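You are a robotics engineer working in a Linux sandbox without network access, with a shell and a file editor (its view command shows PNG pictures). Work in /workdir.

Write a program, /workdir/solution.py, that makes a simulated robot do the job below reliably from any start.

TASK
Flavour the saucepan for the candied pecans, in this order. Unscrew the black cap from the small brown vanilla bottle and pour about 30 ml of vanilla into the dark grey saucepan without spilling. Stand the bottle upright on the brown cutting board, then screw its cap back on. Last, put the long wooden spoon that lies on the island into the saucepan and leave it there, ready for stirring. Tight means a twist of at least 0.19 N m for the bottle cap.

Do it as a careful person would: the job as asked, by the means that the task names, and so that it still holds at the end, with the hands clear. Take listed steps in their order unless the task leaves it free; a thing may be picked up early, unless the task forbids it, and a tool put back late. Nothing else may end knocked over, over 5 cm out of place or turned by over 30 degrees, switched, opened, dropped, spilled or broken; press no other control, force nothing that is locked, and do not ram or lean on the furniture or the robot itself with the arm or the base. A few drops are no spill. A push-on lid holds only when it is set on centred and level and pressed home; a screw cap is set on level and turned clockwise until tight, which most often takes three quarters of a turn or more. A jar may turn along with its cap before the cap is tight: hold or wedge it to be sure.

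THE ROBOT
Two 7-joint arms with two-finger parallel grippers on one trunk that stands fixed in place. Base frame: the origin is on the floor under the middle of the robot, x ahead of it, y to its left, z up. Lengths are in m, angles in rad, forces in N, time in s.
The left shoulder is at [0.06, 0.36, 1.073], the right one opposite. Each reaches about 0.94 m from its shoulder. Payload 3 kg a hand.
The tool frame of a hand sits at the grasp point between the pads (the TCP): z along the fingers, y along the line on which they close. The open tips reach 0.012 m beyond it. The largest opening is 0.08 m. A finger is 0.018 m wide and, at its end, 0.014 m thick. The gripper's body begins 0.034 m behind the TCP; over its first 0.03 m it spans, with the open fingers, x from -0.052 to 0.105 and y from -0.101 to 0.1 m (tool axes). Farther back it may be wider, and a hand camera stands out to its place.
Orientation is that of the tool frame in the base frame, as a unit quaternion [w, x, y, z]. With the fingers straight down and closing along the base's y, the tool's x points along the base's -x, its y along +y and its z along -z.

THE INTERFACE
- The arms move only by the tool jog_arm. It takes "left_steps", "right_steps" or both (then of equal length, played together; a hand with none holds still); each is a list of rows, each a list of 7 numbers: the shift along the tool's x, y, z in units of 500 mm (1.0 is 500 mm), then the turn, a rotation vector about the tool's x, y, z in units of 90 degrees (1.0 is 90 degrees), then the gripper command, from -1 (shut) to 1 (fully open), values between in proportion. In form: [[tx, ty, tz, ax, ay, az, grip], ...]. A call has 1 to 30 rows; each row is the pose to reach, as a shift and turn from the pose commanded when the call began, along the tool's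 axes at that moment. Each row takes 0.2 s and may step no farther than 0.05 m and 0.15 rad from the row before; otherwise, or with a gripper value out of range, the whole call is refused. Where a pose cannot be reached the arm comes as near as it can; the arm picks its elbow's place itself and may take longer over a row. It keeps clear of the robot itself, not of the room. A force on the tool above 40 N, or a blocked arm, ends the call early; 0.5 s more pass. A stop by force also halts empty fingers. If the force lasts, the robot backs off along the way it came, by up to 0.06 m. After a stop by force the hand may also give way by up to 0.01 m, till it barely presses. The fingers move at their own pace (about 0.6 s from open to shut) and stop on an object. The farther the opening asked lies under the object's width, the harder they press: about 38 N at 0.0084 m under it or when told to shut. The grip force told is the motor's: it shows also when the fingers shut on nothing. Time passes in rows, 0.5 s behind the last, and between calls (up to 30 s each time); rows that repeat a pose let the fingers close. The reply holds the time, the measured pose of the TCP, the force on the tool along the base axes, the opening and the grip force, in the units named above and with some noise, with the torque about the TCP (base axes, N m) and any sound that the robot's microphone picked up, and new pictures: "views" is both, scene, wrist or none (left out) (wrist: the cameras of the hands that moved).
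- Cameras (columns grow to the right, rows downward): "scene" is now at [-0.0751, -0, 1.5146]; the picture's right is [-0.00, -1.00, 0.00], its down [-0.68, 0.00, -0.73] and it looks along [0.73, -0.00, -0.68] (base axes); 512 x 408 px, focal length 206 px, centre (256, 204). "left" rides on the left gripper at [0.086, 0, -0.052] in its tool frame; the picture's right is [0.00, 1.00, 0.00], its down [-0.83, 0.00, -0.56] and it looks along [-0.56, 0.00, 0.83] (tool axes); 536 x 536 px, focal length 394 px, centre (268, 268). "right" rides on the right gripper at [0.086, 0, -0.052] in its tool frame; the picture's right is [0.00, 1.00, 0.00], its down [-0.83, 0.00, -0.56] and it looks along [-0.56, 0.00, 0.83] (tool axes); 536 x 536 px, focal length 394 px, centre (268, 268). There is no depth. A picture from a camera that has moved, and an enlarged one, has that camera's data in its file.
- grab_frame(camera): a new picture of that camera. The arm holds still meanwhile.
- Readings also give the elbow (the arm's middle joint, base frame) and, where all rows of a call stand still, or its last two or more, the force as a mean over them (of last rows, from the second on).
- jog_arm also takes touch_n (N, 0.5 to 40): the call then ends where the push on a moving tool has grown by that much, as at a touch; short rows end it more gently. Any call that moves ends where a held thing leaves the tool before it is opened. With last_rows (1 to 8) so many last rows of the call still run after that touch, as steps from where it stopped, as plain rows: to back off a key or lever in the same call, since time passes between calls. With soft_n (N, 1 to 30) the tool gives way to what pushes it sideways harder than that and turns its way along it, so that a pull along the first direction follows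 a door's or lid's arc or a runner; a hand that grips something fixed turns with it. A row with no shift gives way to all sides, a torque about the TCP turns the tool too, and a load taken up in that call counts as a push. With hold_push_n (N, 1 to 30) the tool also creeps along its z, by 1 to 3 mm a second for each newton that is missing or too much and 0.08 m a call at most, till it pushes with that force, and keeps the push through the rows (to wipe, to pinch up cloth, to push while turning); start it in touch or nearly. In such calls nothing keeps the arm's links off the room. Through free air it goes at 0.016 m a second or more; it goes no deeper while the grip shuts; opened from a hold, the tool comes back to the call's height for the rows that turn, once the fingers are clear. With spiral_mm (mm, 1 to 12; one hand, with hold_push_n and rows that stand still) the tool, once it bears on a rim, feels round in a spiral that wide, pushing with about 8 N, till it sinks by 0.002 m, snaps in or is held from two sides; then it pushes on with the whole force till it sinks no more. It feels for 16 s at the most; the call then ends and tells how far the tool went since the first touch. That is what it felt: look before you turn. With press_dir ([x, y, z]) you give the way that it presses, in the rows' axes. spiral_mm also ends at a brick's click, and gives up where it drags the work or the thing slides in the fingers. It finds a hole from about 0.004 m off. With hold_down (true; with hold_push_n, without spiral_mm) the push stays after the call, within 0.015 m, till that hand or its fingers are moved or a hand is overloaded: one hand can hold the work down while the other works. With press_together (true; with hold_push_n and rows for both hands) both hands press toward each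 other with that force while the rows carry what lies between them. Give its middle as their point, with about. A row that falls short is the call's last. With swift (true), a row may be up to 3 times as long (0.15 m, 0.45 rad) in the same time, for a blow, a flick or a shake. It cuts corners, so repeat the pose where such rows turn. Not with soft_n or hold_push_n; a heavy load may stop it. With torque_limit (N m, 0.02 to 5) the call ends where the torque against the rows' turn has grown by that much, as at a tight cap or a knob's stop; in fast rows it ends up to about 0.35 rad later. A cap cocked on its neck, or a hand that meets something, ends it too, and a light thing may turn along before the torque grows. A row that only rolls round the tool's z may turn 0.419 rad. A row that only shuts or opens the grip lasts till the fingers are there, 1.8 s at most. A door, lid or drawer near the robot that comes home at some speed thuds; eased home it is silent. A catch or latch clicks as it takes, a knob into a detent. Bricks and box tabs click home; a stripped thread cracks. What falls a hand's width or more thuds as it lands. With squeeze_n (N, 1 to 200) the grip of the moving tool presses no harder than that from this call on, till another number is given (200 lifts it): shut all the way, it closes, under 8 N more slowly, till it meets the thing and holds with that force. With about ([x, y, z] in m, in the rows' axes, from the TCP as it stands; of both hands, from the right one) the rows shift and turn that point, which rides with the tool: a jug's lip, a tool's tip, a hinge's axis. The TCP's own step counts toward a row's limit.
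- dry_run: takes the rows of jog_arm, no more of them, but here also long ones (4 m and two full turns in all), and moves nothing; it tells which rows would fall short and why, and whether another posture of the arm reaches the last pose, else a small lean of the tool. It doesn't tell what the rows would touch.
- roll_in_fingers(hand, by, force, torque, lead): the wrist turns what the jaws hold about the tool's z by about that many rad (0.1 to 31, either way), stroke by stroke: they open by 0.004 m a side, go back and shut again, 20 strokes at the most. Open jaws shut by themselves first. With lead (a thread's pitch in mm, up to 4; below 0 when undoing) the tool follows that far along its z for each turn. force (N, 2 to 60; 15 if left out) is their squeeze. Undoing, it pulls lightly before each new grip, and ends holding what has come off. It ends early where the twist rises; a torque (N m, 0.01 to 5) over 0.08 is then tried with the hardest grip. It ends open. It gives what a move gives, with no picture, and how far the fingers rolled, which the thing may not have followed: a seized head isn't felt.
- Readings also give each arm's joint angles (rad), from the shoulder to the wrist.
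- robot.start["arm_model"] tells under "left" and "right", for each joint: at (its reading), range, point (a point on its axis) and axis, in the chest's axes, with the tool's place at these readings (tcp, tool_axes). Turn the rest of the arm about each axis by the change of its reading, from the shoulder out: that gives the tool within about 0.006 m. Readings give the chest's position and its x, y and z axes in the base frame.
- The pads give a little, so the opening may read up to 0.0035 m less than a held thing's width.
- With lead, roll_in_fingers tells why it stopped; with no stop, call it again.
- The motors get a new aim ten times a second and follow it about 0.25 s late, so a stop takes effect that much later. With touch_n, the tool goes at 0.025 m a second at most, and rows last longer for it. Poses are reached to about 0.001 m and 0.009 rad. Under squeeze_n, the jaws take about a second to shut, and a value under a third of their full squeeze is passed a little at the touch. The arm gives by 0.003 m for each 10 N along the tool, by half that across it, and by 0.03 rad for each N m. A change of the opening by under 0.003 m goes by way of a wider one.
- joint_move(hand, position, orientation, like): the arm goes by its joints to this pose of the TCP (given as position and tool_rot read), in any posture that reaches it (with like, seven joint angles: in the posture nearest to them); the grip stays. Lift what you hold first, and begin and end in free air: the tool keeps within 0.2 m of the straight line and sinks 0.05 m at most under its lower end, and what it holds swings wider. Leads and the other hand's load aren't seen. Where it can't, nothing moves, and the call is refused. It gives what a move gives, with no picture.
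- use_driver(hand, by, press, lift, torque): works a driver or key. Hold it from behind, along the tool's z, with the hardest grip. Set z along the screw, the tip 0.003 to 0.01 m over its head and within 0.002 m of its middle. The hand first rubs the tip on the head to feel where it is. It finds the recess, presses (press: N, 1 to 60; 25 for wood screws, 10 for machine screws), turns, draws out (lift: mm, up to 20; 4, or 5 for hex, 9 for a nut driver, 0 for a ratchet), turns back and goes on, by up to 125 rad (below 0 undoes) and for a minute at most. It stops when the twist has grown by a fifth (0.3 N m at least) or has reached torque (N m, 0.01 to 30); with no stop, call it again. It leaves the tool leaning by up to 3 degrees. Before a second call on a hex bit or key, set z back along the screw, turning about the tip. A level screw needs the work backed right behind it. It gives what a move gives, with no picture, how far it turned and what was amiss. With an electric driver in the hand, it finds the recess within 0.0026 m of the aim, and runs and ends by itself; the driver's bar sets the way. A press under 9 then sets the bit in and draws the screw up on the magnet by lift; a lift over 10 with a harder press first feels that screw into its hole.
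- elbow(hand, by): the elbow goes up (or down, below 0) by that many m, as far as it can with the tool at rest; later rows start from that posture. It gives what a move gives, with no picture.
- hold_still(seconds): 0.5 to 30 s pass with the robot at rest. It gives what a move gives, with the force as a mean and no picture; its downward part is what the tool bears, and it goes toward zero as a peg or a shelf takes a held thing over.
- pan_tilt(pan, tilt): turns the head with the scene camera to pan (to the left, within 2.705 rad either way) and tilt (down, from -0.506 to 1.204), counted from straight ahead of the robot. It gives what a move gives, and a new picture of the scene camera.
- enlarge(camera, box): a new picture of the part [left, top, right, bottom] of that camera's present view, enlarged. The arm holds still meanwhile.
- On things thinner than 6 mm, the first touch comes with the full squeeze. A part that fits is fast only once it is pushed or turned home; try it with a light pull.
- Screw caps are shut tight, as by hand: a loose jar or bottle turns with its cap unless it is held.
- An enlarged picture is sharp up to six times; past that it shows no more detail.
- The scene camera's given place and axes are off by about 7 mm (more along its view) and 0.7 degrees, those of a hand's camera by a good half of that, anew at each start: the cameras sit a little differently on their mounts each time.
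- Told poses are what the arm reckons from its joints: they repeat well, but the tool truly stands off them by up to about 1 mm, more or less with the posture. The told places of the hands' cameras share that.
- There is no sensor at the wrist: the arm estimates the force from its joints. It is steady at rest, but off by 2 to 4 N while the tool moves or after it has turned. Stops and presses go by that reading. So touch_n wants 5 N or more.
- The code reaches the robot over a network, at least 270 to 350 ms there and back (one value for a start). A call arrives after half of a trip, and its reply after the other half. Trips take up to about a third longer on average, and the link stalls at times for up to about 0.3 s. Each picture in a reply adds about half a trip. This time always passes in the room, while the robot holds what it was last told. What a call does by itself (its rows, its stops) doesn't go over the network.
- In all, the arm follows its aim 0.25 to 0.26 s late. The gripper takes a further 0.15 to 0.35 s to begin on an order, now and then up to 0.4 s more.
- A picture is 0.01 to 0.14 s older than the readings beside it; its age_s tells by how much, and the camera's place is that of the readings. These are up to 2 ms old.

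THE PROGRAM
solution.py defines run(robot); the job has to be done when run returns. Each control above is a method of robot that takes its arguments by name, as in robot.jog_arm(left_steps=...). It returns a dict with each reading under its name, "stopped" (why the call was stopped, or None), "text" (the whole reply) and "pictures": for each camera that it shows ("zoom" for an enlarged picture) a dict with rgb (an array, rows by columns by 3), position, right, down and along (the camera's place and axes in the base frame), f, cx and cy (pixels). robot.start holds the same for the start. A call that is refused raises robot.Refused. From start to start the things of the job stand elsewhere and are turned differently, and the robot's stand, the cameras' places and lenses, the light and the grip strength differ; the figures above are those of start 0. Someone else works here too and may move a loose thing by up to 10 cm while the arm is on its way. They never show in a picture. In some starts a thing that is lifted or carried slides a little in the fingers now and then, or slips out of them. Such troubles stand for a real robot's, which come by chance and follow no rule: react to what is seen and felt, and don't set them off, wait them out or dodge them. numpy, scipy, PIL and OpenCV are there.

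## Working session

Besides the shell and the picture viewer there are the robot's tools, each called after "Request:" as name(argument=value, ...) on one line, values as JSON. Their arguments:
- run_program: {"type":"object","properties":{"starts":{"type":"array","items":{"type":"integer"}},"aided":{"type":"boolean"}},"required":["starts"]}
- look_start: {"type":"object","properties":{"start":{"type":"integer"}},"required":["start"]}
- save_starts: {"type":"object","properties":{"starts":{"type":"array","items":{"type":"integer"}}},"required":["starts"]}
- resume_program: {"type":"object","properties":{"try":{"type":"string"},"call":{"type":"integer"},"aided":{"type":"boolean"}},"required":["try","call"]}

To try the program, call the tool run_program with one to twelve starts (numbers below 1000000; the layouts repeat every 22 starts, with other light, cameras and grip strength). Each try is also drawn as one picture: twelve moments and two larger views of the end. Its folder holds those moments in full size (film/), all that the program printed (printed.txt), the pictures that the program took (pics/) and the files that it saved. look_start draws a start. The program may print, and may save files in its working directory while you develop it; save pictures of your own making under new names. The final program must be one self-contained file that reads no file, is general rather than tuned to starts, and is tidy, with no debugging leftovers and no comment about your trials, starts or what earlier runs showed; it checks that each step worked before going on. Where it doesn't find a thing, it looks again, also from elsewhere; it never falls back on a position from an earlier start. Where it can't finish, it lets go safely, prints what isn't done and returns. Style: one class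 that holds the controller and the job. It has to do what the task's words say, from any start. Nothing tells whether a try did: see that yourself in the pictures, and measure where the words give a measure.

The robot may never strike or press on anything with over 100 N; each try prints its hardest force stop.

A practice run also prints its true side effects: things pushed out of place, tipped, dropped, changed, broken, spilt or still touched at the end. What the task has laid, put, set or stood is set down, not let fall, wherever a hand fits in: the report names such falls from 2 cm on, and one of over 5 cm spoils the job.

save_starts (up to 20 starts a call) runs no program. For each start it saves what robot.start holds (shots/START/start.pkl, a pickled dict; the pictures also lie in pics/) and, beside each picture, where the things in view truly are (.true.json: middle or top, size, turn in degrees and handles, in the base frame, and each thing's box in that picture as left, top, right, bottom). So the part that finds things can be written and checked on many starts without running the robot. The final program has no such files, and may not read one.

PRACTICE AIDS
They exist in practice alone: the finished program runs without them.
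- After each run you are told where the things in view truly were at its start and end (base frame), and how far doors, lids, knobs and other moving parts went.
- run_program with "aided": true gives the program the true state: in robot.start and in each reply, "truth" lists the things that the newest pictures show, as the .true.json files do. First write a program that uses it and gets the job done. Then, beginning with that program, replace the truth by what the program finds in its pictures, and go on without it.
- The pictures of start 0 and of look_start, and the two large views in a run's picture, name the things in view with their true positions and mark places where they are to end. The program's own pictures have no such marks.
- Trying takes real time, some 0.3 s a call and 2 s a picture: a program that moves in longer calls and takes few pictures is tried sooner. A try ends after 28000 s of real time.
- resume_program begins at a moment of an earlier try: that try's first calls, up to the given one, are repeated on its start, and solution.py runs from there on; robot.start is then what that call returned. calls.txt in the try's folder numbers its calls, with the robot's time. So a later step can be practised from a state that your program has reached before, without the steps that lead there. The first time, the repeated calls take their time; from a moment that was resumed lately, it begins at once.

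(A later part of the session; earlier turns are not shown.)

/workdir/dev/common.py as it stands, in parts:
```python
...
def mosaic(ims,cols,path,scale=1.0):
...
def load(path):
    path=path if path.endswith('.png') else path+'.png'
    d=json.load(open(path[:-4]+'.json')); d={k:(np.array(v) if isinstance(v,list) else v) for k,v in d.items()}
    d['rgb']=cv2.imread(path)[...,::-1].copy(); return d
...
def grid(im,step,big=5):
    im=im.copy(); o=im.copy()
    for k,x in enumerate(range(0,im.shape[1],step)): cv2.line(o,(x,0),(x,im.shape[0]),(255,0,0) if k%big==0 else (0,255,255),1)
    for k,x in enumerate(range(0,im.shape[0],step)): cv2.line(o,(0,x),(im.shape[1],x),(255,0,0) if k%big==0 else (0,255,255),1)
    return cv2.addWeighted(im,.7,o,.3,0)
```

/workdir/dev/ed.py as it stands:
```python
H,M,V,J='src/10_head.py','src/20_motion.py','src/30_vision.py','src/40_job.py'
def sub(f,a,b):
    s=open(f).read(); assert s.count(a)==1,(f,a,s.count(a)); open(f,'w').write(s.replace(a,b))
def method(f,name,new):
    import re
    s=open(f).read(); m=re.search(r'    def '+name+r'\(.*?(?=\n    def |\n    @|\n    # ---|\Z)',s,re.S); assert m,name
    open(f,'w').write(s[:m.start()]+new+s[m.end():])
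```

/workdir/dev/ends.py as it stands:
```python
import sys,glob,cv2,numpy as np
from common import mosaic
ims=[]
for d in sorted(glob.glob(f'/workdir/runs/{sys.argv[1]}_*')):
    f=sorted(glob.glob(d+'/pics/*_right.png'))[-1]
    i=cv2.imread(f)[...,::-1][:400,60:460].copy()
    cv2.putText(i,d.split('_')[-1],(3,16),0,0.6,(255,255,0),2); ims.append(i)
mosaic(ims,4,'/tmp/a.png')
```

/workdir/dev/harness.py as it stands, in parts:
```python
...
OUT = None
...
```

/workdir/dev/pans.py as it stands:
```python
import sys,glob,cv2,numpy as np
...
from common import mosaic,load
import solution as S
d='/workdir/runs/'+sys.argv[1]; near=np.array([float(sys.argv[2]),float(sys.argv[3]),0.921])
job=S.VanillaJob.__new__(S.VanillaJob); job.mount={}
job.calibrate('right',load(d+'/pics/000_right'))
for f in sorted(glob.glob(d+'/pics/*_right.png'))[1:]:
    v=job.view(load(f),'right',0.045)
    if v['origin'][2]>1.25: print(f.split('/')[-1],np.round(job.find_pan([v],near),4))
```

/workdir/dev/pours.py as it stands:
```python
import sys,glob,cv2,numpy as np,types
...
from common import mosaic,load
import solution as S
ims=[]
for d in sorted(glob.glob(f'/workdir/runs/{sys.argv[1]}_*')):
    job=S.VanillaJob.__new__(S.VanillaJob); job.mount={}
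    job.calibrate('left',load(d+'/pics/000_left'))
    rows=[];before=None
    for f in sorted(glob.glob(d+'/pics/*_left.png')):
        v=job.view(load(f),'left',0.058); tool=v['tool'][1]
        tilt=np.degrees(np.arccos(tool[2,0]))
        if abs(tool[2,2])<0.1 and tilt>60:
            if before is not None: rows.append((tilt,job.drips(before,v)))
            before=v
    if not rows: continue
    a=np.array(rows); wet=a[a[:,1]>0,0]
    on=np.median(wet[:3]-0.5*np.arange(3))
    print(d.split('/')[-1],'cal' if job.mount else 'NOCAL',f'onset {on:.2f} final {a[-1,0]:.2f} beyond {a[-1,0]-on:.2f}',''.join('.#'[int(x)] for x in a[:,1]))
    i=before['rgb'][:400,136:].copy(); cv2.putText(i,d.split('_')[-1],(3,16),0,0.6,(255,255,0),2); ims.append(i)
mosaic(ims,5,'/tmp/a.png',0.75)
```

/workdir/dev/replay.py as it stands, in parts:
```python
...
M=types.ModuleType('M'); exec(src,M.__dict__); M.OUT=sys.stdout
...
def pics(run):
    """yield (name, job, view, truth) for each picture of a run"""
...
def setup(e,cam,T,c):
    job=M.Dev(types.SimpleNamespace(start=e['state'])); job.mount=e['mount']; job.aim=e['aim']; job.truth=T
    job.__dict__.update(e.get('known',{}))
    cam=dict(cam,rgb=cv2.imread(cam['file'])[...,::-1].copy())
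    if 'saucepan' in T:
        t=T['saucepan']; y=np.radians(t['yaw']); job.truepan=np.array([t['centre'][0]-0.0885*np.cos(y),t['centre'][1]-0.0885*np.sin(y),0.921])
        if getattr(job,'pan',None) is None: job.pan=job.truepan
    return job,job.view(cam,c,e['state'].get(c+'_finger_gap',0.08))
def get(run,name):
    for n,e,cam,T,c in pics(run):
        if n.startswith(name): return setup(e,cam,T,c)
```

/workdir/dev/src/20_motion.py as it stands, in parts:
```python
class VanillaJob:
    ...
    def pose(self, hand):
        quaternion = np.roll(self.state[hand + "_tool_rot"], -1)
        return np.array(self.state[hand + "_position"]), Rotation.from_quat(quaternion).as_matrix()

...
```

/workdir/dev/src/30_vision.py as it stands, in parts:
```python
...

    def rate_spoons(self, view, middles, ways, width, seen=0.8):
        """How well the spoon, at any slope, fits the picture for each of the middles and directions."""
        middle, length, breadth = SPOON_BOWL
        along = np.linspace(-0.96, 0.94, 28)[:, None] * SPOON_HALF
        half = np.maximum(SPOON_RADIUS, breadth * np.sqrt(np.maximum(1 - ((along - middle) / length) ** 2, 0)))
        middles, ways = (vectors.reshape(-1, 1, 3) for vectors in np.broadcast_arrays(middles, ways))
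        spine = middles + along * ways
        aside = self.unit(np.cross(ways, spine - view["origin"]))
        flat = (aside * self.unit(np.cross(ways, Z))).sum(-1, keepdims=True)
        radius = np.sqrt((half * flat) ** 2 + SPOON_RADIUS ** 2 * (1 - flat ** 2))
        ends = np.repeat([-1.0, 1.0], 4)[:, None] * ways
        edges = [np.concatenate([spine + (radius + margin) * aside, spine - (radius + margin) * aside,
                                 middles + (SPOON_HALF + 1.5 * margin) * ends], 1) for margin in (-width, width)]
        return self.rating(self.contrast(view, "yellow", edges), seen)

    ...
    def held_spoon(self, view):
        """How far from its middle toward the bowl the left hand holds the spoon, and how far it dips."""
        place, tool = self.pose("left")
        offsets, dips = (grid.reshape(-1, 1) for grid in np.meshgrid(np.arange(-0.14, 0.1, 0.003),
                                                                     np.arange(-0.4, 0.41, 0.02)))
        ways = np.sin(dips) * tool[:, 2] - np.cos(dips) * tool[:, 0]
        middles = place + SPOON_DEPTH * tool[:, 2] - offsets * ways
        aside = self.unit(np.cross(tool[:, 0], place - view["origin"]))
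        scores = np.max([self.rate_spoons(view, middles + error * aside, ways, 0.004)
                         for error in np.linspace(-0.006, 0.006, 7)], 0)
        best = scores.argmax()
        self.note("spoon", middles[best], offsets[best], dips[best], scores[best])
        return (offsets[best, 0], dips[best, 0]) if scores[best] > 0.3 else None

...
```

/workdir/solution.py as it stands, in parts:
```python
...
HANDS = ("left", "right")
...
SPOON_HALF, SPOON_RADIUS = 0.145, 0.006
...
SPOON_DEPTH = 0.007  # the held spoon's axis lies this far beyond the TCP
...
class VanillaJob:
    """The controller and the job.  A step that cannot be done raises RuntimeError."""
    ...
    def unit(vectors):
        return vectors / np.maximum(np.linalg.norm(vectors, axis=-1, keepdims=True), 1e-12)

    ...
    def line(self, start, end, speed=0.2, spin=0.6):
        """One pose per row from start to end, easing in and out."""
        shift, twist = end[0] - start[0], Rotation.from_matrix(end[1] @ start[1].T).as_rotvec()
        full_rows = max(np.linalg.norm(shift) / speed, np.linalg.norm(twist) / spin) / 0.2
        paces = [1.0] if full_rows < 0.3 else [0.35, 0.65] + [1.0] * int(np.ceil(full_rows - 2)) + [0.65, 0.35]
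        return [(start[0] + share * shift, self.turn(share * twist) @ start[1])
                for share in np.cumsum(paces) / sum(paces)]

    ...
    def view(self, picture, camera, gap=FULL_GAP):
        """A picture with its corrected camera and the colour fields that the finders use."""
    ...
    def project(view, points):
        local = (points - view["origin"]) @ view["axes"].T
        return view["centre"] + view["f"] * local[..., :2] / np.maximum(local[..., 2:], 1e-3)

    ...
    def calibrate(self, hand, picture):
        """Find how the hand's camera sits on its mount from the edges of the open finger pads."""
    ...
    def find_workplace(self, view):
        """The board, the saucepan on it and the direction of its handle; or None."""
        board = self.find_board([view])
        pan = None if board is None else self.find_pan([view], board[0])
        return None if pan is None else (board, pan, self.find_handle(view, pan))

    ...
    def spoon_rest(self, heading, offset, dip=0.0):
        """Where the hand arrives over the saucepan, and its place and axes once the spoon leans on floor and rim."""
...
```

```bash
cd /workdir/dev; for s in 116 120 121; do echo "== $s"; ls ../runs/033_start$s/pics | grep png | sed 's/.png//; s/_left/L/; s/_right/R/' | tr '\n' ' '; echo; done; sed -i "s#sys.path.insert(0,'/workdir')#sys.path.insert(0,'/workdir/runs/032_start100')#" pours.py pans.py; sed -i 's/    a=np.array(rows); wet/    if not rows: continue\n    a=np.array(rows); wet/' pours.py; python3 pours.py 033; python3 ends.py 033
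```

```text
== 116
000L 000R 000_scene 003L 009R 012R 045L 049R 052L 055L 057R 060L 061L 062L 063L 064L 066L 067L 068L 069L 070L 072L 073L 074L 075L 076L 078L 079L 080L 081L 082L 083L 085L 086L 087L 088L 089L 090L 104L 125R 129R 133L 136L 138L 140L 144L 147L 149L 151L 162R 163R 172R 
== 120
000L 000R 000_scene 004L 010R 012R 046L 050R 052L 055L 057R 060L 061L 062L 063L 064L 065L 067L 068L 069L 070L 071L 073L 074L 075L 076L 077L 079L 080L 081L 082L 083L 084L 086L 087L 088L 089L 090L 091L 105L 123R 127R 132L 134L 136L 138L 147R 149R 158R 
== 121
000L 000R 000_scene 004L 009R 012R 045L 049R 052L 055L 057R 060L 061L 062L 063L 064L 065L 067L 068L 069L 070L 071L 073L 074L 075L 076L 077L 079L 080L 081L 082L 083L 084L 086L 087L 088L 089L 090L 091L 093L 106L 126R 130R 134L 137L 139L 141L 150L 153L 155L 157L 168R 169R 172R 173R 177R 178R 187R 
033_start110 cal onset 76.96 final 80.91 beyond 3.95 .................#########
033_start111 cal onset 76.72 final 80.97 beyond 4.24 ................##########
033_start112 cal onset 77.14 final 81.46 beyond 4.32 ..................#######.#
033_start113 cal onset 78.02 final 81.91 beyond 3.89 ...................#########
033_start114 cal onset 76.87 final 81.14 beyond 4.27 .................#######.#
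033_start115 cal onset 77.40 final 81.48 beyond 4.08 .................#.########
033_start116 cal onset 76.70 final 80.78 beyond 4.08 ................#.########
033_start117 cal onset 77.61 final 81.75 beyond 4.14 ..................#########
033_start119 cal onset 77.14 final 81.18 beyond 4.04 .................#.########
033_start120 cal onset 77.62 final 81.53 beyond 3.91 ..................#########
033_start121 cal onset 77.52 final 82.00 beyond 4.48 .................#.#########
```

View /tmp/a.png

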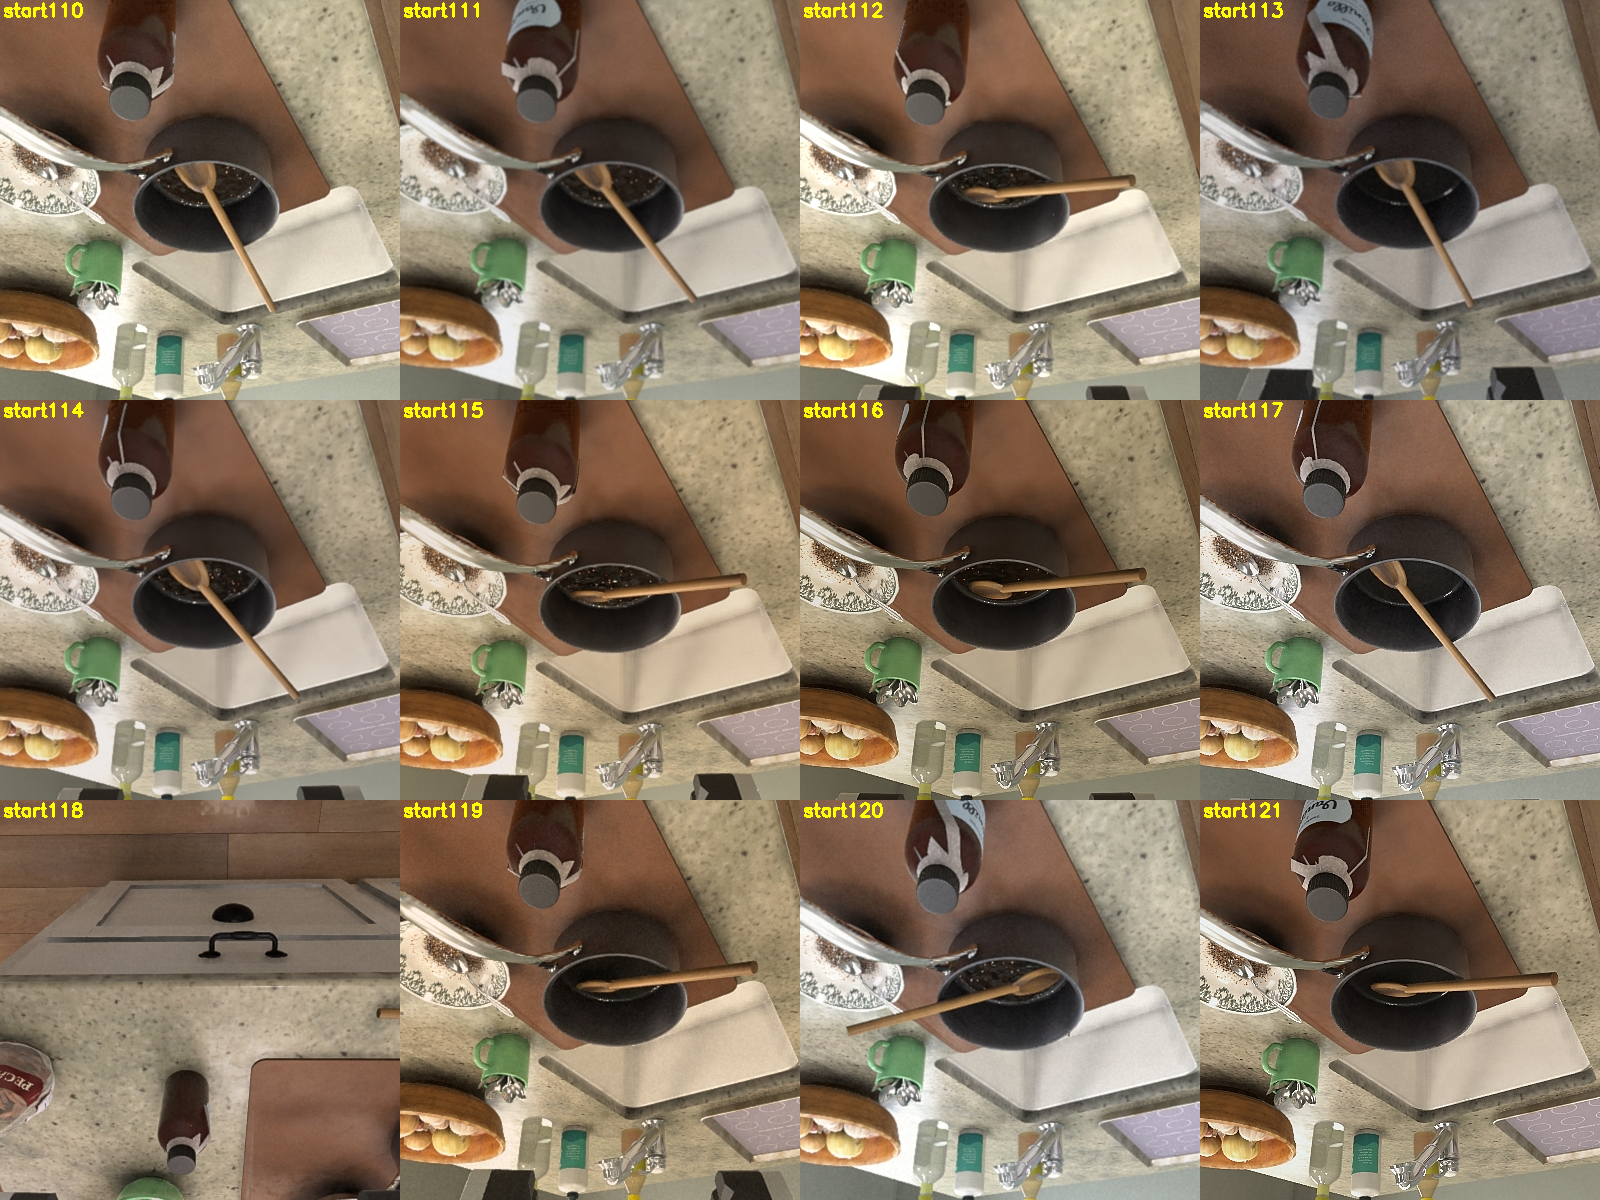

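```bash
cd /workdir/dev; cat > wet.py <<'EOF'
import sys,glob,cv2,numpy as np
sys.path.insert(0,'/workdir/runs/032_start100')
from common import mosaic,load
import solution as S
ims=[]
for r in sys.argv[1:]:
    d='/workdir/runs/'+r
    job=S.VanillaJob.__new__(S.VanillaJob); job.mount={}
    job.calibrate('left',load(d+'/pics/000_left'))
    fs=[f for f in sorted(glob.glob(d+'/pics/*_left.png'))[1:] if load(f)['position'][2]>1.28]
    b,pan,h=job.find_workplace(job.view(load(fs[0]),'left'))
    for f in fs[:2]:
        v=job.view(load(f),'left')
        u,w=np.meshgrid(np.arange(-0.13,0.13,0.001),np.arange(-0.12,0.14,0.001))
        uv=job.project(v,pan+u[...,None]*S.Y+w[...,None]*S.X).astype(np.float32)
        im=cv2.remap(v['rgb'],uv[...,0],uv[...,1],cv2.INTER_CUBIC); im=(255*(im/255)**0.7).astype(np.uint8)
        cv2.putText(im,r[9:]+' '+f.split('/')[-1][:3],(5,20),0,.6,(255,255,0),1); ims.append(im)
mosaic(ims,6,'/tmp/b.png')
EOF
python3 wet.py 032_start100 032_start101 033_start113 033_start117 033_start119 033_start121; ./mos 6 0.5 033_start116 133 138 140 144 151 162 033_start121 134 141 150 168 172 177
```

```text
(no output)
```

View /tmp/b.png

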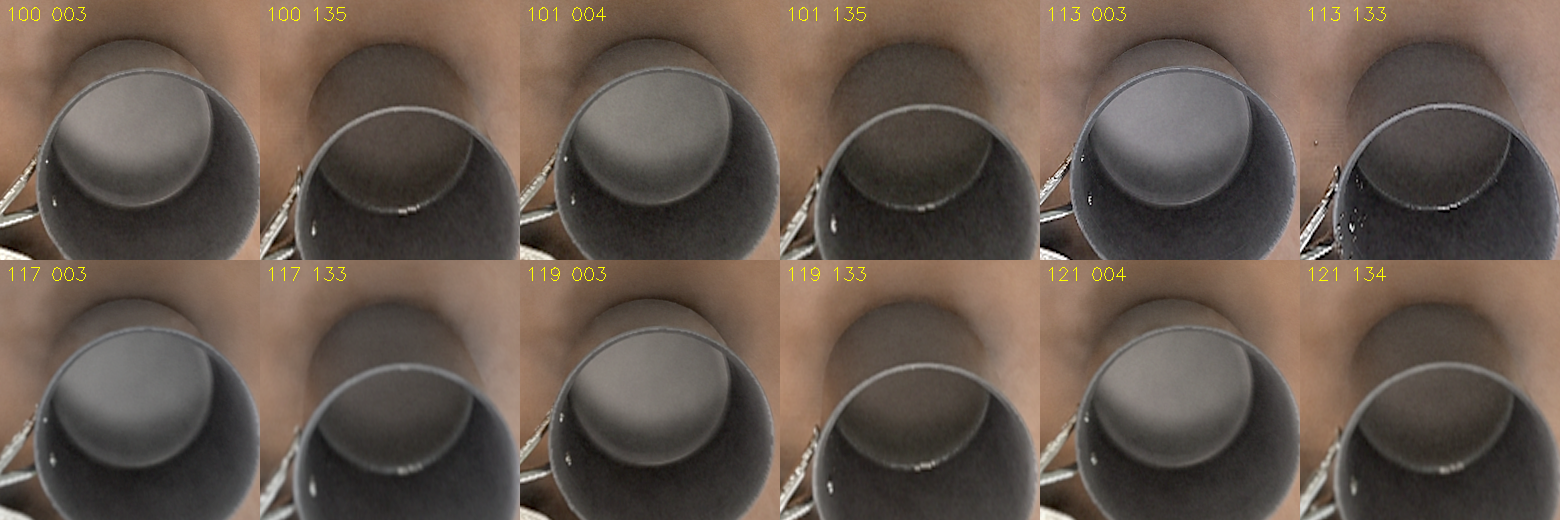

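View /tmp/a.png

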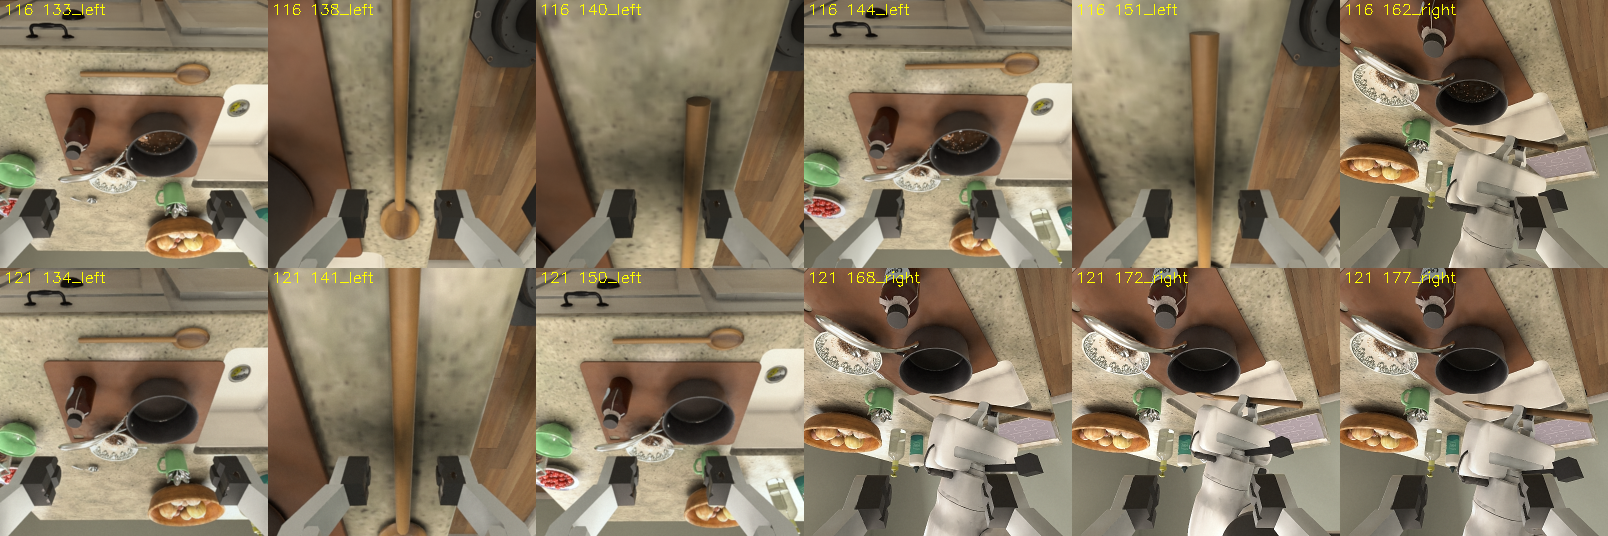

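```bash
cd /workdir/dev; grep -n -A14 "def held_spoon" src/30_vision.py | grep note; grep -h "# held" ../runs/03[01]_*/dev.txt | cut -c1-80 | tr '\n' ';'; echo; cat > held.py <<'EOF'
import sys,glob,cv2,numpy as np
sys.path.insert(0,'/workdir/runs/032_start100')
from common import mosaic,load
import solution as S
from solution import *
np.set_printoptions(precision=3,suppress=True,linewidth=200)
d='/workdir/runs/033_start121'
job=S.VanillaJob.__new__(S.VanillaJob); job.mount={}
for h in HANDS: job.calibrate(h,load(d+'/pics/000_'+h))
job.board,job.pan,job.handle=job.find_workplace(job.view(load(d+'/pics/004_left'),'left'))
offset,dip=-0.01,0; ims=[]
for n in ('169','173','178'):
    hover,place,tool=job.spoon_rest(np.radians(15),offset,dip)
    job.pose=lambda h:(hover,tool)
    v=job.view(load(d+f'/pics/{n}_right'),'right',0.045)
    hold=job.held_spoon(v); print(n,hold)
    im=v['rgb'].copy(); K=3; im=cv2.resize(im,None,fx=K,fy=K,interpolation=cv2.INTER_CUBIC)
    for (o,dp),c in ((hold,(255,0,0)),((-0.01,0),(0,255,255))):
        way=np.sin(dp)*tool[:,2]-np.cos(dp)*tool[:,0]; m=hover+SPOON_DEPTH*tool[:,2]-o*way
        aside = job.unit(np.cross(tool[:, 0], hover - v["origin"]))
        print('   ',o,dp,np.array([job.rate_spoons(v,m+e*aside,way,0.004)[0] for e in np.linspace(-0.012,0.012,13)]))
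        p=((job.project(v,np.array([m-SPOON_HALF*way,m+SPOON_HALF*way]))+.5)*K).astype(int); cv2.line(im,tuple(p[0]),tuple(p[1]),c,1)
    ims.append(im[600:1050,450:1608]); offset,dip=hold
mosaic(ims,1,'/tmp/a.png',0.8)
EOF
python3 held.py
```

```text
387-        self.note("spoon", middles[best], offsets[best], dips[best], scores[best])

169 (np.float64(-0.052999999999999936), np.float64(0.04000000000000037))
    -0.052999999999999936 0.04000000000000037 [ 0.128  0.465  0.707  0.767  0.692  0.545  0.235 -0.07  -0.324 -0.369 -0.319 -0.202 -0.078]
    -0.01 0 [-0.184  0.354  0.587  0.676  0.708  0.51   0.28  -0.024 -0.201 -0.234 -0.294 -0.203 -0.094]
173 (np.float64(-0.06799999999999995), np.float64(0.14000000000000046))
    -0.06799999999999995 0.14000000000000046 [-0.057 -0.118 -0.175 -0.192 -0.096  0.054  0.187  0.286  0.364  0.328  0.248  0.129  0.018]
    -0.01 0 [ 0.003  0.016  0.041  0.048  0.073  0.017 -0.105 -0.188 -0.246 -0.285 -0.249 -0.058  0.285]
178 (np.float64(-0.03199999999999992), np.float64(0.12000000000000044))
    -0.03199999999999992 0.12000000000000044 [-0.18  -0.309 -0.356 -0.356 -0.392 -0.327  0.29   0.666  0.734  0.779  0.652  0.476  0.039]
    -0.01 0 [-0.056 -0.019  0.055  0.088  0.081  0.137  0.095  0.047  0.022 -0.006  0.071  0.066  0.086]
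```

View /tmp/a.png

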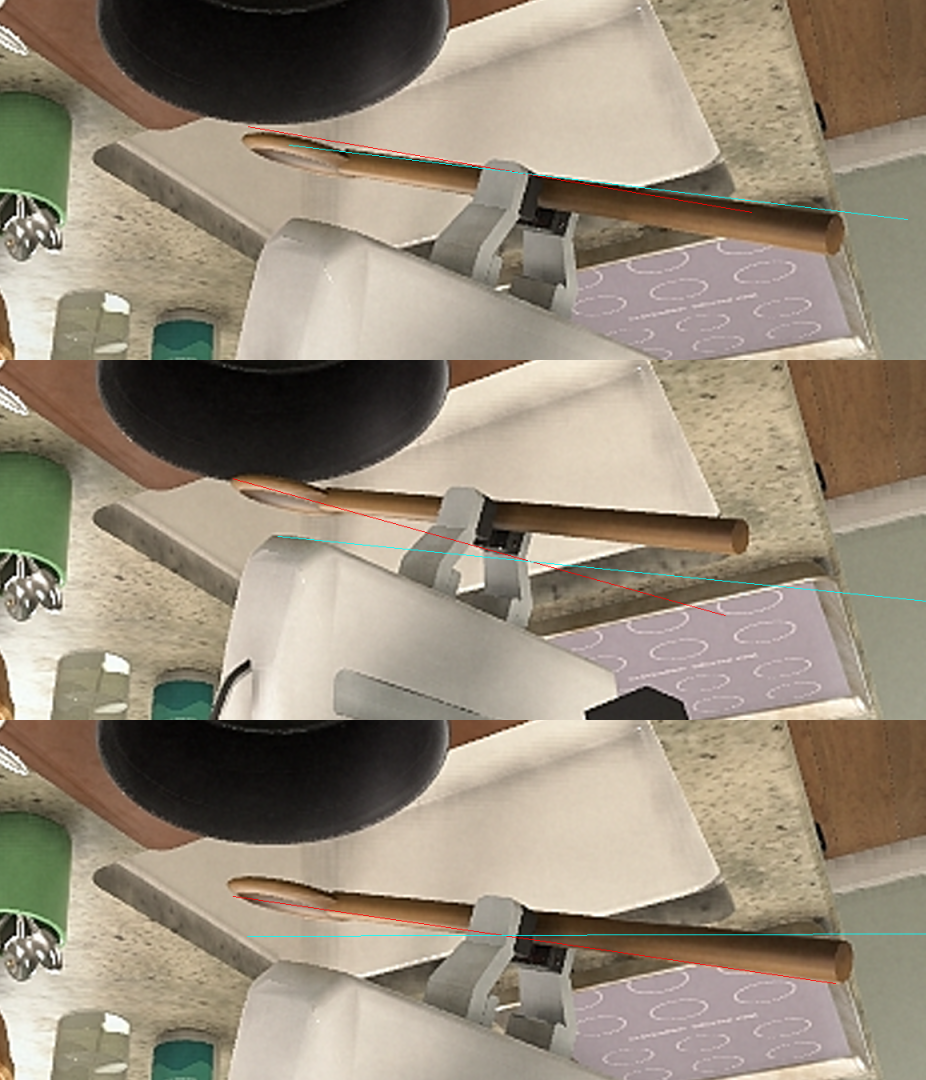

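```bash
cd /workdir/dev; cat replay.py; for d in ../runs/02[4-9]_* ../runs/03[01]_*; do grep -h "# spoon" $d/dev.txt 2>/dev/null | grep -v "\] \[" | awk -v d=${d##*/} '{print d, $0}' | sed 's/# spoon \[[^]]*\]//' | awk 'NF>=8' ; done | grep -E "^[0-9_a-z]+ +[-0-9.]+ [-0-9.]+ [-0-9.]+ ERR" | tr -s ' ' | cut -c1-70 | column -c 200
```

```text
import sys,glob,pickle,types,importlib.util
sys.path.insert(0,'/workdir/dev')
from common import *
np.set_printoptions(precision=4,suppress=True,linewidth=200)
src=''.join(open(f).read() for f in sorted(glob.glob('/workdir/dev/src/*.py')))+open('/workdir/dev/harness.py').read()
M=types.ModuleType('M'); exec(src,M.__dict__); M.OUT=sys.stdout
globals().update({k:v for k,v in M.__dict__.items() if k.isupper()})
def pics(run):
    """yield (name, job, view, truth) for each picture of a run"""
    d='/workdir/runs/'+run; log=pickle.load(open(d+'/log.pkl','rb'))
    fs=[f for f in sorted(glob.glob(d+'/pics/*.png')) if '/000_' not in f]
    P={f:json.load(open(f[:-4]+'.json')) for f in fs}; T={}
    for e in log:
        for t in (e['truth'] or [])[::-1]: T[t['name']]=t
        for c,cam in e['cams'].items():
            f=next(f for f in fs if f.endswith(c+'.png') and np.allclose(P[f]['position'],cam['position'],atol=2e-4)); fs=fs[fs.index(f)+1:] if len(e['cams'])==1 else [g for g in fs if g!=f]
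            yield f.split('/')[-1][:-4],e,dict(cam,file=f),dict(T),c
def setup(e,cam,T,c):
    job=M.Dev(types.SimpleNamespace(start=e['state'])); job.mount=e['mount']; job.aim=e['aim']; job.truth=T
    job.__dict__.update(e.get('known',{}))
    cam=dict(cam,rgb=cv2.imread(cam['file'])[...,::-1].copy())
    if 'saucepan' in T:
        t=T['saucepan']; y=np.radians(t['yaw']); job.truepan=np.array([t['centre'][0]-0.0885*np.cos(y),t['centre'][1]-0.0885*np.sin(y),0.921])
        if getattr(job,'pan',None) is None: job.pan=job.truepan
    return job,job.view(cam,c,e['state'].get(c+'_finger_gap',0.08))
def get(run,name):
    for n,e,cam,T,c in pics(run):
        if n.startswith(name): return setup(e,cam,T,c)bash: column: command not found
```

```bash
cd /workdir/dev; cat > held2.py <<'EOF'
from replay import *
import os
cases=[]
for d in sorted(glob.glob('/workdir/runs/0[123]*_start*')):
    if not os.path.exists(d+'/log.pkl'): continue
    r=d.split('/')[-1]; last=None
    try:
        for n,e,cam,T,c in pics(r):
            g=e['state'].get('left_finger_gap',0.08)
            if c=='right' and e['step']=='add_spoon' and 0.006<g<0.018 and any(t['name']=='wooden spoon' for t in e['truth'] or []):
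                last=(r,n,e,cam,T,c)
    except StopIteration: pass
    if last: cases.append(last)
pickle.dump(cases,open('/tmp/held.pkl','wb')); print(len(cases))
EOF
python3 held2.py; cat > held3.py <<'EOF'
from replay import *
import io
M.OUT=io.StringIO()
E=[]
for r,n,e,cam,T,c in pickle.load(open('/tmp/held.pkl','rb')):
    job,v=setup(e,cam,T,c); p,t=job.pose('left'); s=T['wooden spoon']
    rel=(np.array(s['centre'])-p)@t
    h=job.held_spoon(v)
    E.append((h[0]-rel[0])*1000 if h else np.nan)
    if len(sys.argv)>1: print(r[:3],r[9:],n[:3],f"hd {np.degrees(np.arctan2(-t[1,0],-t[0,0])):.0f} true {rel[0]*1000:.0f},{rel[2]*1000:.0f}",f"err {E[-1]:.0f} dip {h[1]:.2f}" if h else None,end=' | ')
print(); print(np.round(E).tolist())
EOF
python3 held3.py v
```

```text
48
015 2 186 hd 10 true -102,7 err -5 dip 0.00 | 015 21 142 hd -80 true 13,9 err -0 dip 0.08 | 016 0 118 hd -90 true -63,7 err -2 dip 0.00 | 016 1 131 hd -80 true -16,6 err -4 dip 0.00 | 016 13 136 hd 10 true -44,6 err -15 dip 0.04 | 016 16 118 hd 10 true -45,7 err -2 dip 0.04 | 016 20 125 hd -90 true -16,6 err -1 dip 0.02 | 016 3 121 hd -90 true -16,6 err -1 dip 0.02 | 016 5 119 hd 10 true -24,8 err 4 dip 0.04 | 016 9 117 hd 10 true -18,7 err -14 dip 0.00 | 021 10 157 hd 15 true 4,8 err -3 dip 0.04 | 021 11 149 hd -60 true -49,7 err -7 dip 0.02 | 021 15 152 hd 15 true -49,8 err -10 dip 0.00 | 021 18 145 hd -105 true -39,7 err 7 dip 0.04 | 021 2 171 hd 15 true -50,7 err -15 dip 0.02 | 021 4 150 hd -75 true -65,8 err -3 dip 0.02 | 021 8 149 hd 15 true -67,9 err -16 dip 0.02 | 021 9 144 hd 15 true -13,6 err -19 dip 0.02 | 022 0 166 hd -90 true -88,8 err -1 dip 0.02 | 022 1 139 hd -75 true -11,13 err -6 dip 0.14 | 022 12 169 hd -60 true -50,10 err 0 dip 0.06 | 022 17 144 hd -90 true -37,7 err -1 dip 0.02 |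 022 19 139 hd 15 true -39,8 err 1 dip 0.04 | 022 20 138 hd -90 true -11,6 err -3 dip -0.02 | 022 21 153 hd -75 true 12,7 err -2 dip 0.02 | 022 3 144 hd -90 true -12,11 err -2 dip 0.14 | 022 5 140 hd 15 true -23,7 err -18 dip 0.02 | 022 7 156 hd -60 true -17,7 err -3 dip 0.02 | 030 22 151 hd -90 true -68,22 err -3 dip 0.20 | 030 33 149 hd 15 true -43,7 err -4 dip 0.02 | 030 34 160 hd -60 true -45,7 err -5 dip 0.04 | 030 35 151 hd 15 true -49,6 err 2 dip 0.00 | 030 37 176 hd 15 true -48,7 err -20 dip 0.02 | 030 39 147 hd -90 true -12,13 err 1 dip 0.12 | 030 40 159 hd -105 true -38,6 err 0 dip 0.00 | 030 41 152 hd 15 true -48,7 err -17 dip 0.02 | 030 42 147 hd -90 true -11,8 err 3 dip 0.00 | 030 44 148 hd -90 true -65,7 err 0 dip 0.02 | 031 37 168 hd 15 true -13,9 err -22 dip 0.04 | 031 46 173 hd 15 true -46,6 err -13 dip 0.00 | 031 48 148 hd -75 true -67,7 err -1 dip 0.02 | 031 49 175 hd 15 true -101,8 err -18 dip 0.00 | 031 50 153 hd 15 true -45,8 err -20 dip 0.02 | 031 51 165 hd -60 true -10,7 err -1 dip 0.00 | 031 52 148 hd 15 true -69,8 err -20 dip 0.02 | 031 53 151 hd 15 true -14,7 err -15 dip 0.02 | 031 54 154 hd 15 true 10,7 err -3 dip 0.02 | 031 55 150 hd 15 true -42,8 err -5 dip 0.04 | 
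[-5.0, -0.0, -2.0, -4.0, -15.0, -2.0, -1.0, -1.0, 4.0, -14.0, -3.0, -7.0, -10.0, 7.0, -15.0, -3.0, -16.0, -19.0, -1.0, -6.0, 0.0, -1.0, 1.0, -3.0, -2.0, -2.0, -18.0, -3.0, -3.0, -4.0, -5.0, 2.0, -20.0, 1.0, 0.0, -17.0, 3.0, 0.0, -22.0, -13.0, -1.0, -18.0, -20.0, -1.0, -20.0, -15.0, -3.0, -5.0]
```

```bash
cd /workdir/dev; cp src/30_vision.py /tmp/30_before.py; cat margins.py | head -40; PYTHONPATH=. python3 - <<'EOF'
from ed import *
sub(V,'''        ends = np.repeat([-1.0, 1.0], 4)[:, None] * ways
''','''        ends = np.repeat([-1.0, 1.0], 4)[:, None] * ways
        spans = np.tile([1.5, 2.5, 3.5, 5.0], 2)[:, None]  # seen at a slant, the ends seem to stand out farther
''')
sub(V,"(SPOON_HALF + 1.5 * margin) * ends","(SPOON_HALF + spans * margin) * ends")
EOF
python3 held3.py
```

```text
import sys,glob,re,numpy as np,collections
S=collections.defaultdict(list)
for r in sys.argv[1:]:
  for d in sorted(glob.glob(f'/workdir/runs/{int(r):03d}_*')):
    n=0;step='';tag=d.split('/')[-1].replace('start','')[1:]
    for l in open(d+'/dev.txt'):
        m=re.match(r'\[(\d+)\]',l)
        if m:
            n=int(m.group(1)); f=re.search(r'F=\[(.*?)\]',l)
            if f: S['-force'].append((-round(float(np.linalg.norm(eval(f.group(1))))),tag,n))
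        if 'STEP' in l: step=l.split()[2]
        w=l.split('ERR')[0].replace('[',' ').replace(']',' ').split()
        if w[:1]!=['#']: continue
        k=w[1]
        if k=='pan': S['pan'].append((float(w[8]),tag,n))
        if k in('cap','neck'): S[k].append((float(w[5]),tag,n))
        if k=='board' and n: S[k].append((float(w[6]),tag,n))
        if k=='spoon':
            if len(w)==6: S['inpan'].append((float(w[5]),tag,n))
            elif len(w)==8: S['held'].append((float(w[7]),tag,n))
            elif abs(float(w[5]))>1: S['spoon'].append((float(w[6]),tag,n))
            else: S['lies'].append((float(w[5]),tag,n))
for k,v in S.items(): print(k,len(v),' '.join(f'{a:.2f}({b}:{c})' for a,b,c in sorted(v)[:6]))

[-11.0, -0.0, -5.0, -1.0, -3.0, 4.0, -4.0, -1.0, -5.0, -11.0, -3.0, -7.0, -10.0, 7.0, -24.0, -3.0, -4.0, -10.0, -1.0, -6.0, 0.0, -1.0, 1.0, 0.0, -2.0, -2.0, -3.0, -3.0, -3.0, -4.0, -5.0, -1.0, -20.0, 4.0, 0.0, -5.0, 3.0, -6.0, -19.0, -1.0, -1.0, -6.0, -20.0, -1.0, -17.0, -15.0, -3.0, -5.0]
```

```bash
cd /workdir/dev; cat > held4.py <<'EOF'
from replay import *
import io
M.OUT=io.StringIO()
C=pickle.load(open('/tmp/held.pkl','rb')); ims=[]
for k in (14,32,38,42):
    r,n,e,cam,T,c=C[k]
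    job,v=setup(e,cam,T,c); p,t=job.pose('left'); s=T['wooden spoon']; m=np.array(s['centre']); way=-t[:,0]
    K=3; im=cv2.resize(v['rgb'],None,fx=K,fy=K,interpolation=cv2.INTER_CUBIC)
    y=np.nan_to_num(v['yellow']); y=cv2.resize(np.clip(y*40+60,0,255).astype(np.uint8),None,fx=K,fy=K); y=np.dstack([y]*3)
    P=((job.project(v,m+np.array([-0.165,-0.145,0.145,0.165])[:,None]*way)+.5)*K).astype(int)
    for I in (im,y):
        for q in P: cv2.circle(I,tuple(q),3,(255,0,0),-1)
        cx,cy=P.mean(0).astype(int); ims.append(I[cy-130:cy+130,max(cx-480,0):cx+480])
mosaic(ims,2,'/tmp/a.png',0.8)
EOF
python3 held4.py
```

```text
(no output)
```

View /tmp/a.png

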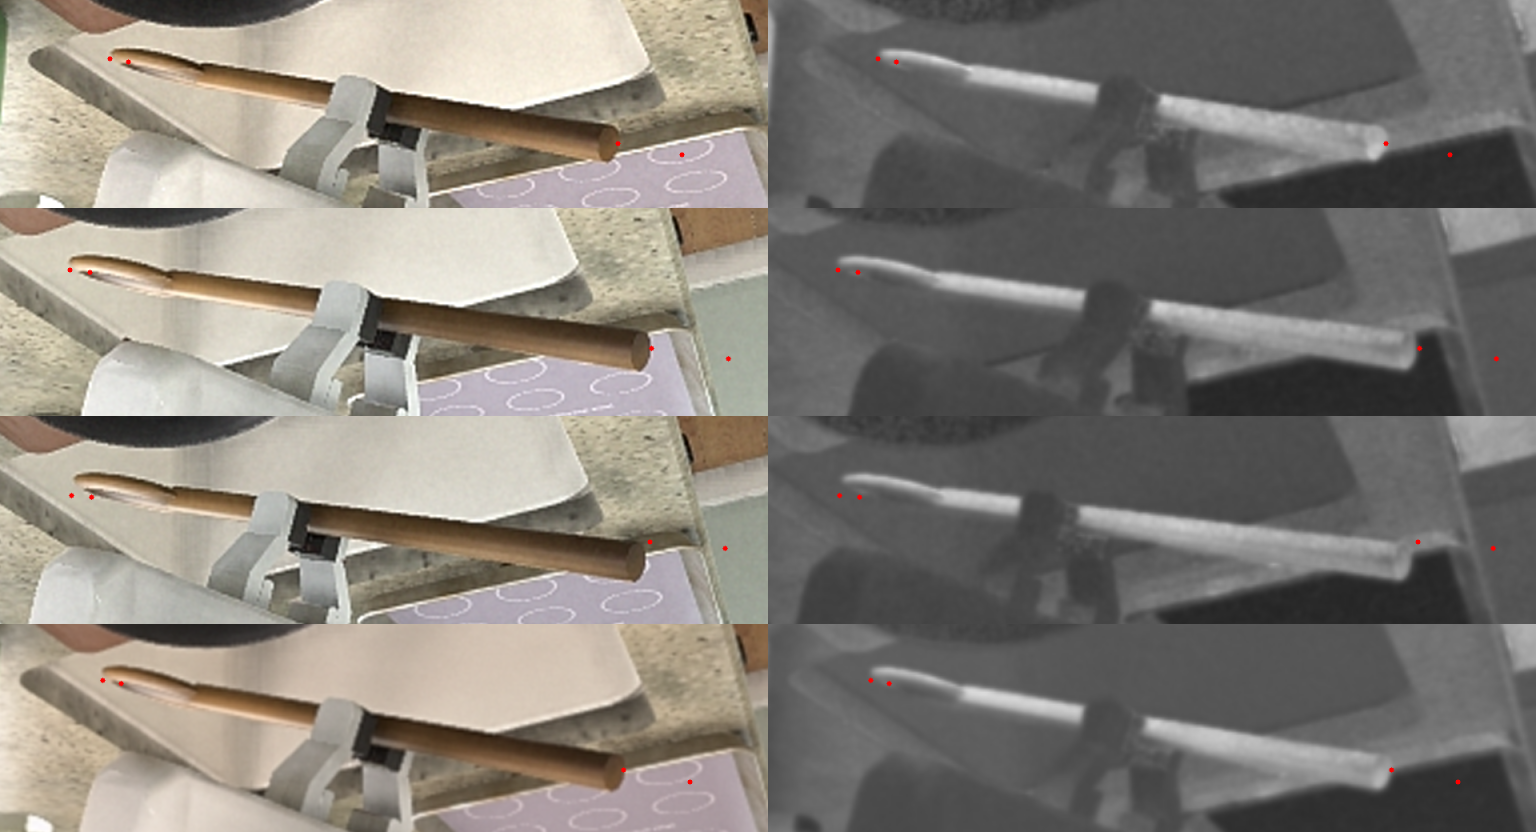

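```bash
cd /workdir/dev; cp /tmp/30_before.py src/30_vision.py; PYTHONPATH=. python3 - <<'EOF'
from ed import *
sub(V,'''    def rate_spoons(self, view, middles, ways, width, seen=0.8):
        """How well the spoon, at any slope, fits the picture for each of the middles and directions."""
''','''    def rate_spoons(self, view, middles, ways, width, seen=0.8, end_weights=(4, 4)):
        """How well the spoon, at any slope, fits the picture for each of the middles and directions.

        The ends of the handle and of the bowl each count as that many points of the outline.
        """
''')
sub(V,"np.repeat([-1.0, 1.0], 4)","np.repeat([-1.0, 1.0], end_weights)")
sub(V,"middles + error * aside, ways, 0.004)","middles + error * aside, ways, 0.004, end_weights=(12, 2))")
EOF
cat >> held3.py <<'EOF'
sc=[float(l.split(']')[1].split()[2]) for l in M.OUT.getvalue().splitlines()]; print(np.sort(sc)[:8])
EOF
python3 held3.py; sed -i 's/end_weights=(12, 2)/end_weights=(10, 4)/' src/30_vision.py; python3 held3.py;  sed -i 's/end_weights=(10, 4)/end_weights=(14, 4)/' src/30_vision.py; python3 held3.py v | tr '|' '\n' | awk '{printf "%s/%s ", $9,$11} END{print ""; print $0}'
```

```text
[-2.0, -0.0, -2.0, 2.0, 15.0, 7.0, -1.0, -1.0, 4.0, 7.0, -3.0, -7.0, -1.0, 7.0, 6.0, -3.0, 2.0, 11.0, -1.0, -6.0, 3.0, -1.0, 1.0, -3.0, -2.0, -2.0, 3.0, -3.0, -3.0, 5.0, -5.0, 2.0, -2.0, 1.0, 0.0, 7.0, -129.0, 0.0, -1.0, 8.0, -1.0, 3.0, 1.0, -1.0, 1.0, 3.0, 6.0, -2.0]

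[-5.0, -0.0, -2.0, 2.0, 15.0, 4.0, -1.0, -1.0, 4.0, 7.0, -3.0, -7.0, -1.0, 7.0, 6.0, -3.0, 2.0, 11.0, -1.0, -6.0, 3.0, -1.0, 1.0, -3.0, -2.0, -2.0, 3.0, -3.0, -3.0, -4.0, -5.0, 2.0, -2.0, 1.0, 3.0, -2.0, 3.0, 0.0, -1.0, -1.0, -1.0, -3.0, 1.0, -1.0, 1.0, 3.0, -3.0, -2.0]
-5/0.00 -0/0.08 -2/0.00 2/0.06 15/0.02 4/0.04 -1/0.02 -1/0.02 4/0.04 7/0.02 -3/0.04 -7/0.00 -1/0.02 7/0.04 6/0.02 -3/0.02 2/0.04 11/0.00 -1/0.02 -6/0.14 3/0.08 -1/0.02 1/0.04 -3/-0.02 -2/0.02 -2/0.14 3/0.04 -3/0.02 -3/0.20 -4/0.00 -5/0.06 2/0.00 -2/0.00 -128/0.34 3/0.02 -2/0.04 -129/0.36 0/0.00 -1/0.04 5/0.02 -1/0.02 -3/0.00 1/0.02 -1/0.00 1/0.02 3/0.06 -3/0.02 -2/0.04 / 4.0,/-3.0, 
[-5.0, -0.0, -2.0, 2.0, 15.0, 4.0, -1.0, -1.0, 4.0, 7.0, -3.0, -7.0, -1.0, 7.0, 6.0, -3.0, 2.0, 11.0, -1.0, -6.0, 3.0, -1.0, 1.0, -3.0, -2.0, -2.0, 3.0, -3.0, -3.0, -4.0, -5.0, 2.0, -2.0, -128.0, 3.0, -2.0, -129.0, 0.0, -1.0, 5.0, -1.0, -3.0, 1.0, -1.0, 1.0, 3.0, -3.0, -2.0]Traceback (most recent call last):
  File "/workdir/dev/held3.py", line 12, in <module>
    sc=[float(l.split(']')[1].split()[2]) for l in M.OUT.getvalue().splitlines()]; print(np.sort(sc)[:8])
              ~~~~~~~~~~~~~~~~~~~~~~~^^^
IndexError: list index out of range
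Traceback (most recent call last):
  File "/workdir/dev/held3.py", line 12, in <module>
    sc=[float(l.split(']')[1].split()[2]) for l in M.OUT.getvalue().splitlines()]; print(np.sort(sc)[:8])
              ~~~~~~~~~~~~~~~~~~~~~~~^^^
IndexError: list index out of range
Traceback (most recent call last):
  File "/workdir/dev/held3.py", line 12, in <module>
    sc=[float(l.split(']')[1].split()[2]) for l in M.OUT.getvalue().splitlines()]; print(np.sort(sc)[:8])
              ~~~~~~~~~~~~~~~~~~~~~~~^^^
IndexError: list index out of range
```

```bash
cd /workdir/dev; cat > held5.py <<'EOF'
from replay import *
import io
M.OUT=io.StringIO()
C=pickle.load(open('/tmp/held.pkl','rb')); R={}
for r,n,e,cam,T,c in C:
    job,view=setup(e,cam,T,c); place,tool=job.pose('left'); true=((np.array(T['wooden spoon']['centre'])-place)@tool)[0]
    offsets, dips = (grid.reshape(-1, 1) for grid in np.meshgrid(np.arange(-0.14, 0.1, 0.003), np.arange(-0.4, 0.41, 0.02)))
    ways = np.sin(dips) * tool[:, 2] - np.cos(dips) * tool[:, 0]
    middles = place + SPOON_DEPTH * tool[:, 2] - offsets * ways
    aside = job.unit(np.cross(tool[:, 0], place - view["origin"]))
    for w in ((4,4),(6,4),(7,3),(8,4),(8,6),(10,4)):
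        s = np.max([job.rate_spoons(view, middles + error * aside, ways, 0.004,end_weights=w) for error in np.linspace(-0.006, 0.006, 7)], 0)
        far=np.abs(offsets[:,0]-true)>0.045
        R.setdefault(w,[]).append(((offsets[s.argmax(),0]-true)*1000,s[~far].max()-s[far].max(),s.max()))
for w,a in R.items():
    a=np.array(a); print(w,'err',np.sort(a[:,0]).round()[[0,1,2,3,-3,-2,-1]],'rms %.1f'%np.sqrt((a[:,0]**2).mean()),'margin',np.sort(a[:,1])[:6].round(3),'min score %.2f'%a[:,2].min())
EOF
python3 held5.py
```

```text
(4, 4) err [-22. -20. -20. -20.   3.   4.   7.] rms 9.9 margin [0.012 0.018 0.032 0.043 0.052 0.061] min score 0.41
(6, 4) err [-22. -20. -20. -15.   7.  11.  15.] rms 7.4 margin [0.02  0.025 0.026 0.037 0.042 0.065] min score 0.40
(7, 3) err [-7. -6. -5. -5.  8. 11. 15.] rms 4.3 margin [0.029 0.04  0.044 0.044 0.056 0.059] min score 0.38
(8, 4) err [-17.  -7.  -6.  -5.   7.  11.  15.] rms 4.8 margin [0.038 0.04  0.041 0.042 0.047 0.054] min score 0.39
(8, 6) err [-17. -17. -15. -14.   4.   5.   7.] rms 5.8 margin [0.019 0.028 0.036 0.042 0.043 0.057] min score 0.40
(10, 4) err [-7. -6. -5. -5.  7. 11. 15.] rms 4.1 margin [0.013 0.05  0.051 0.052 0.054 0.058] min score 0.38
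```

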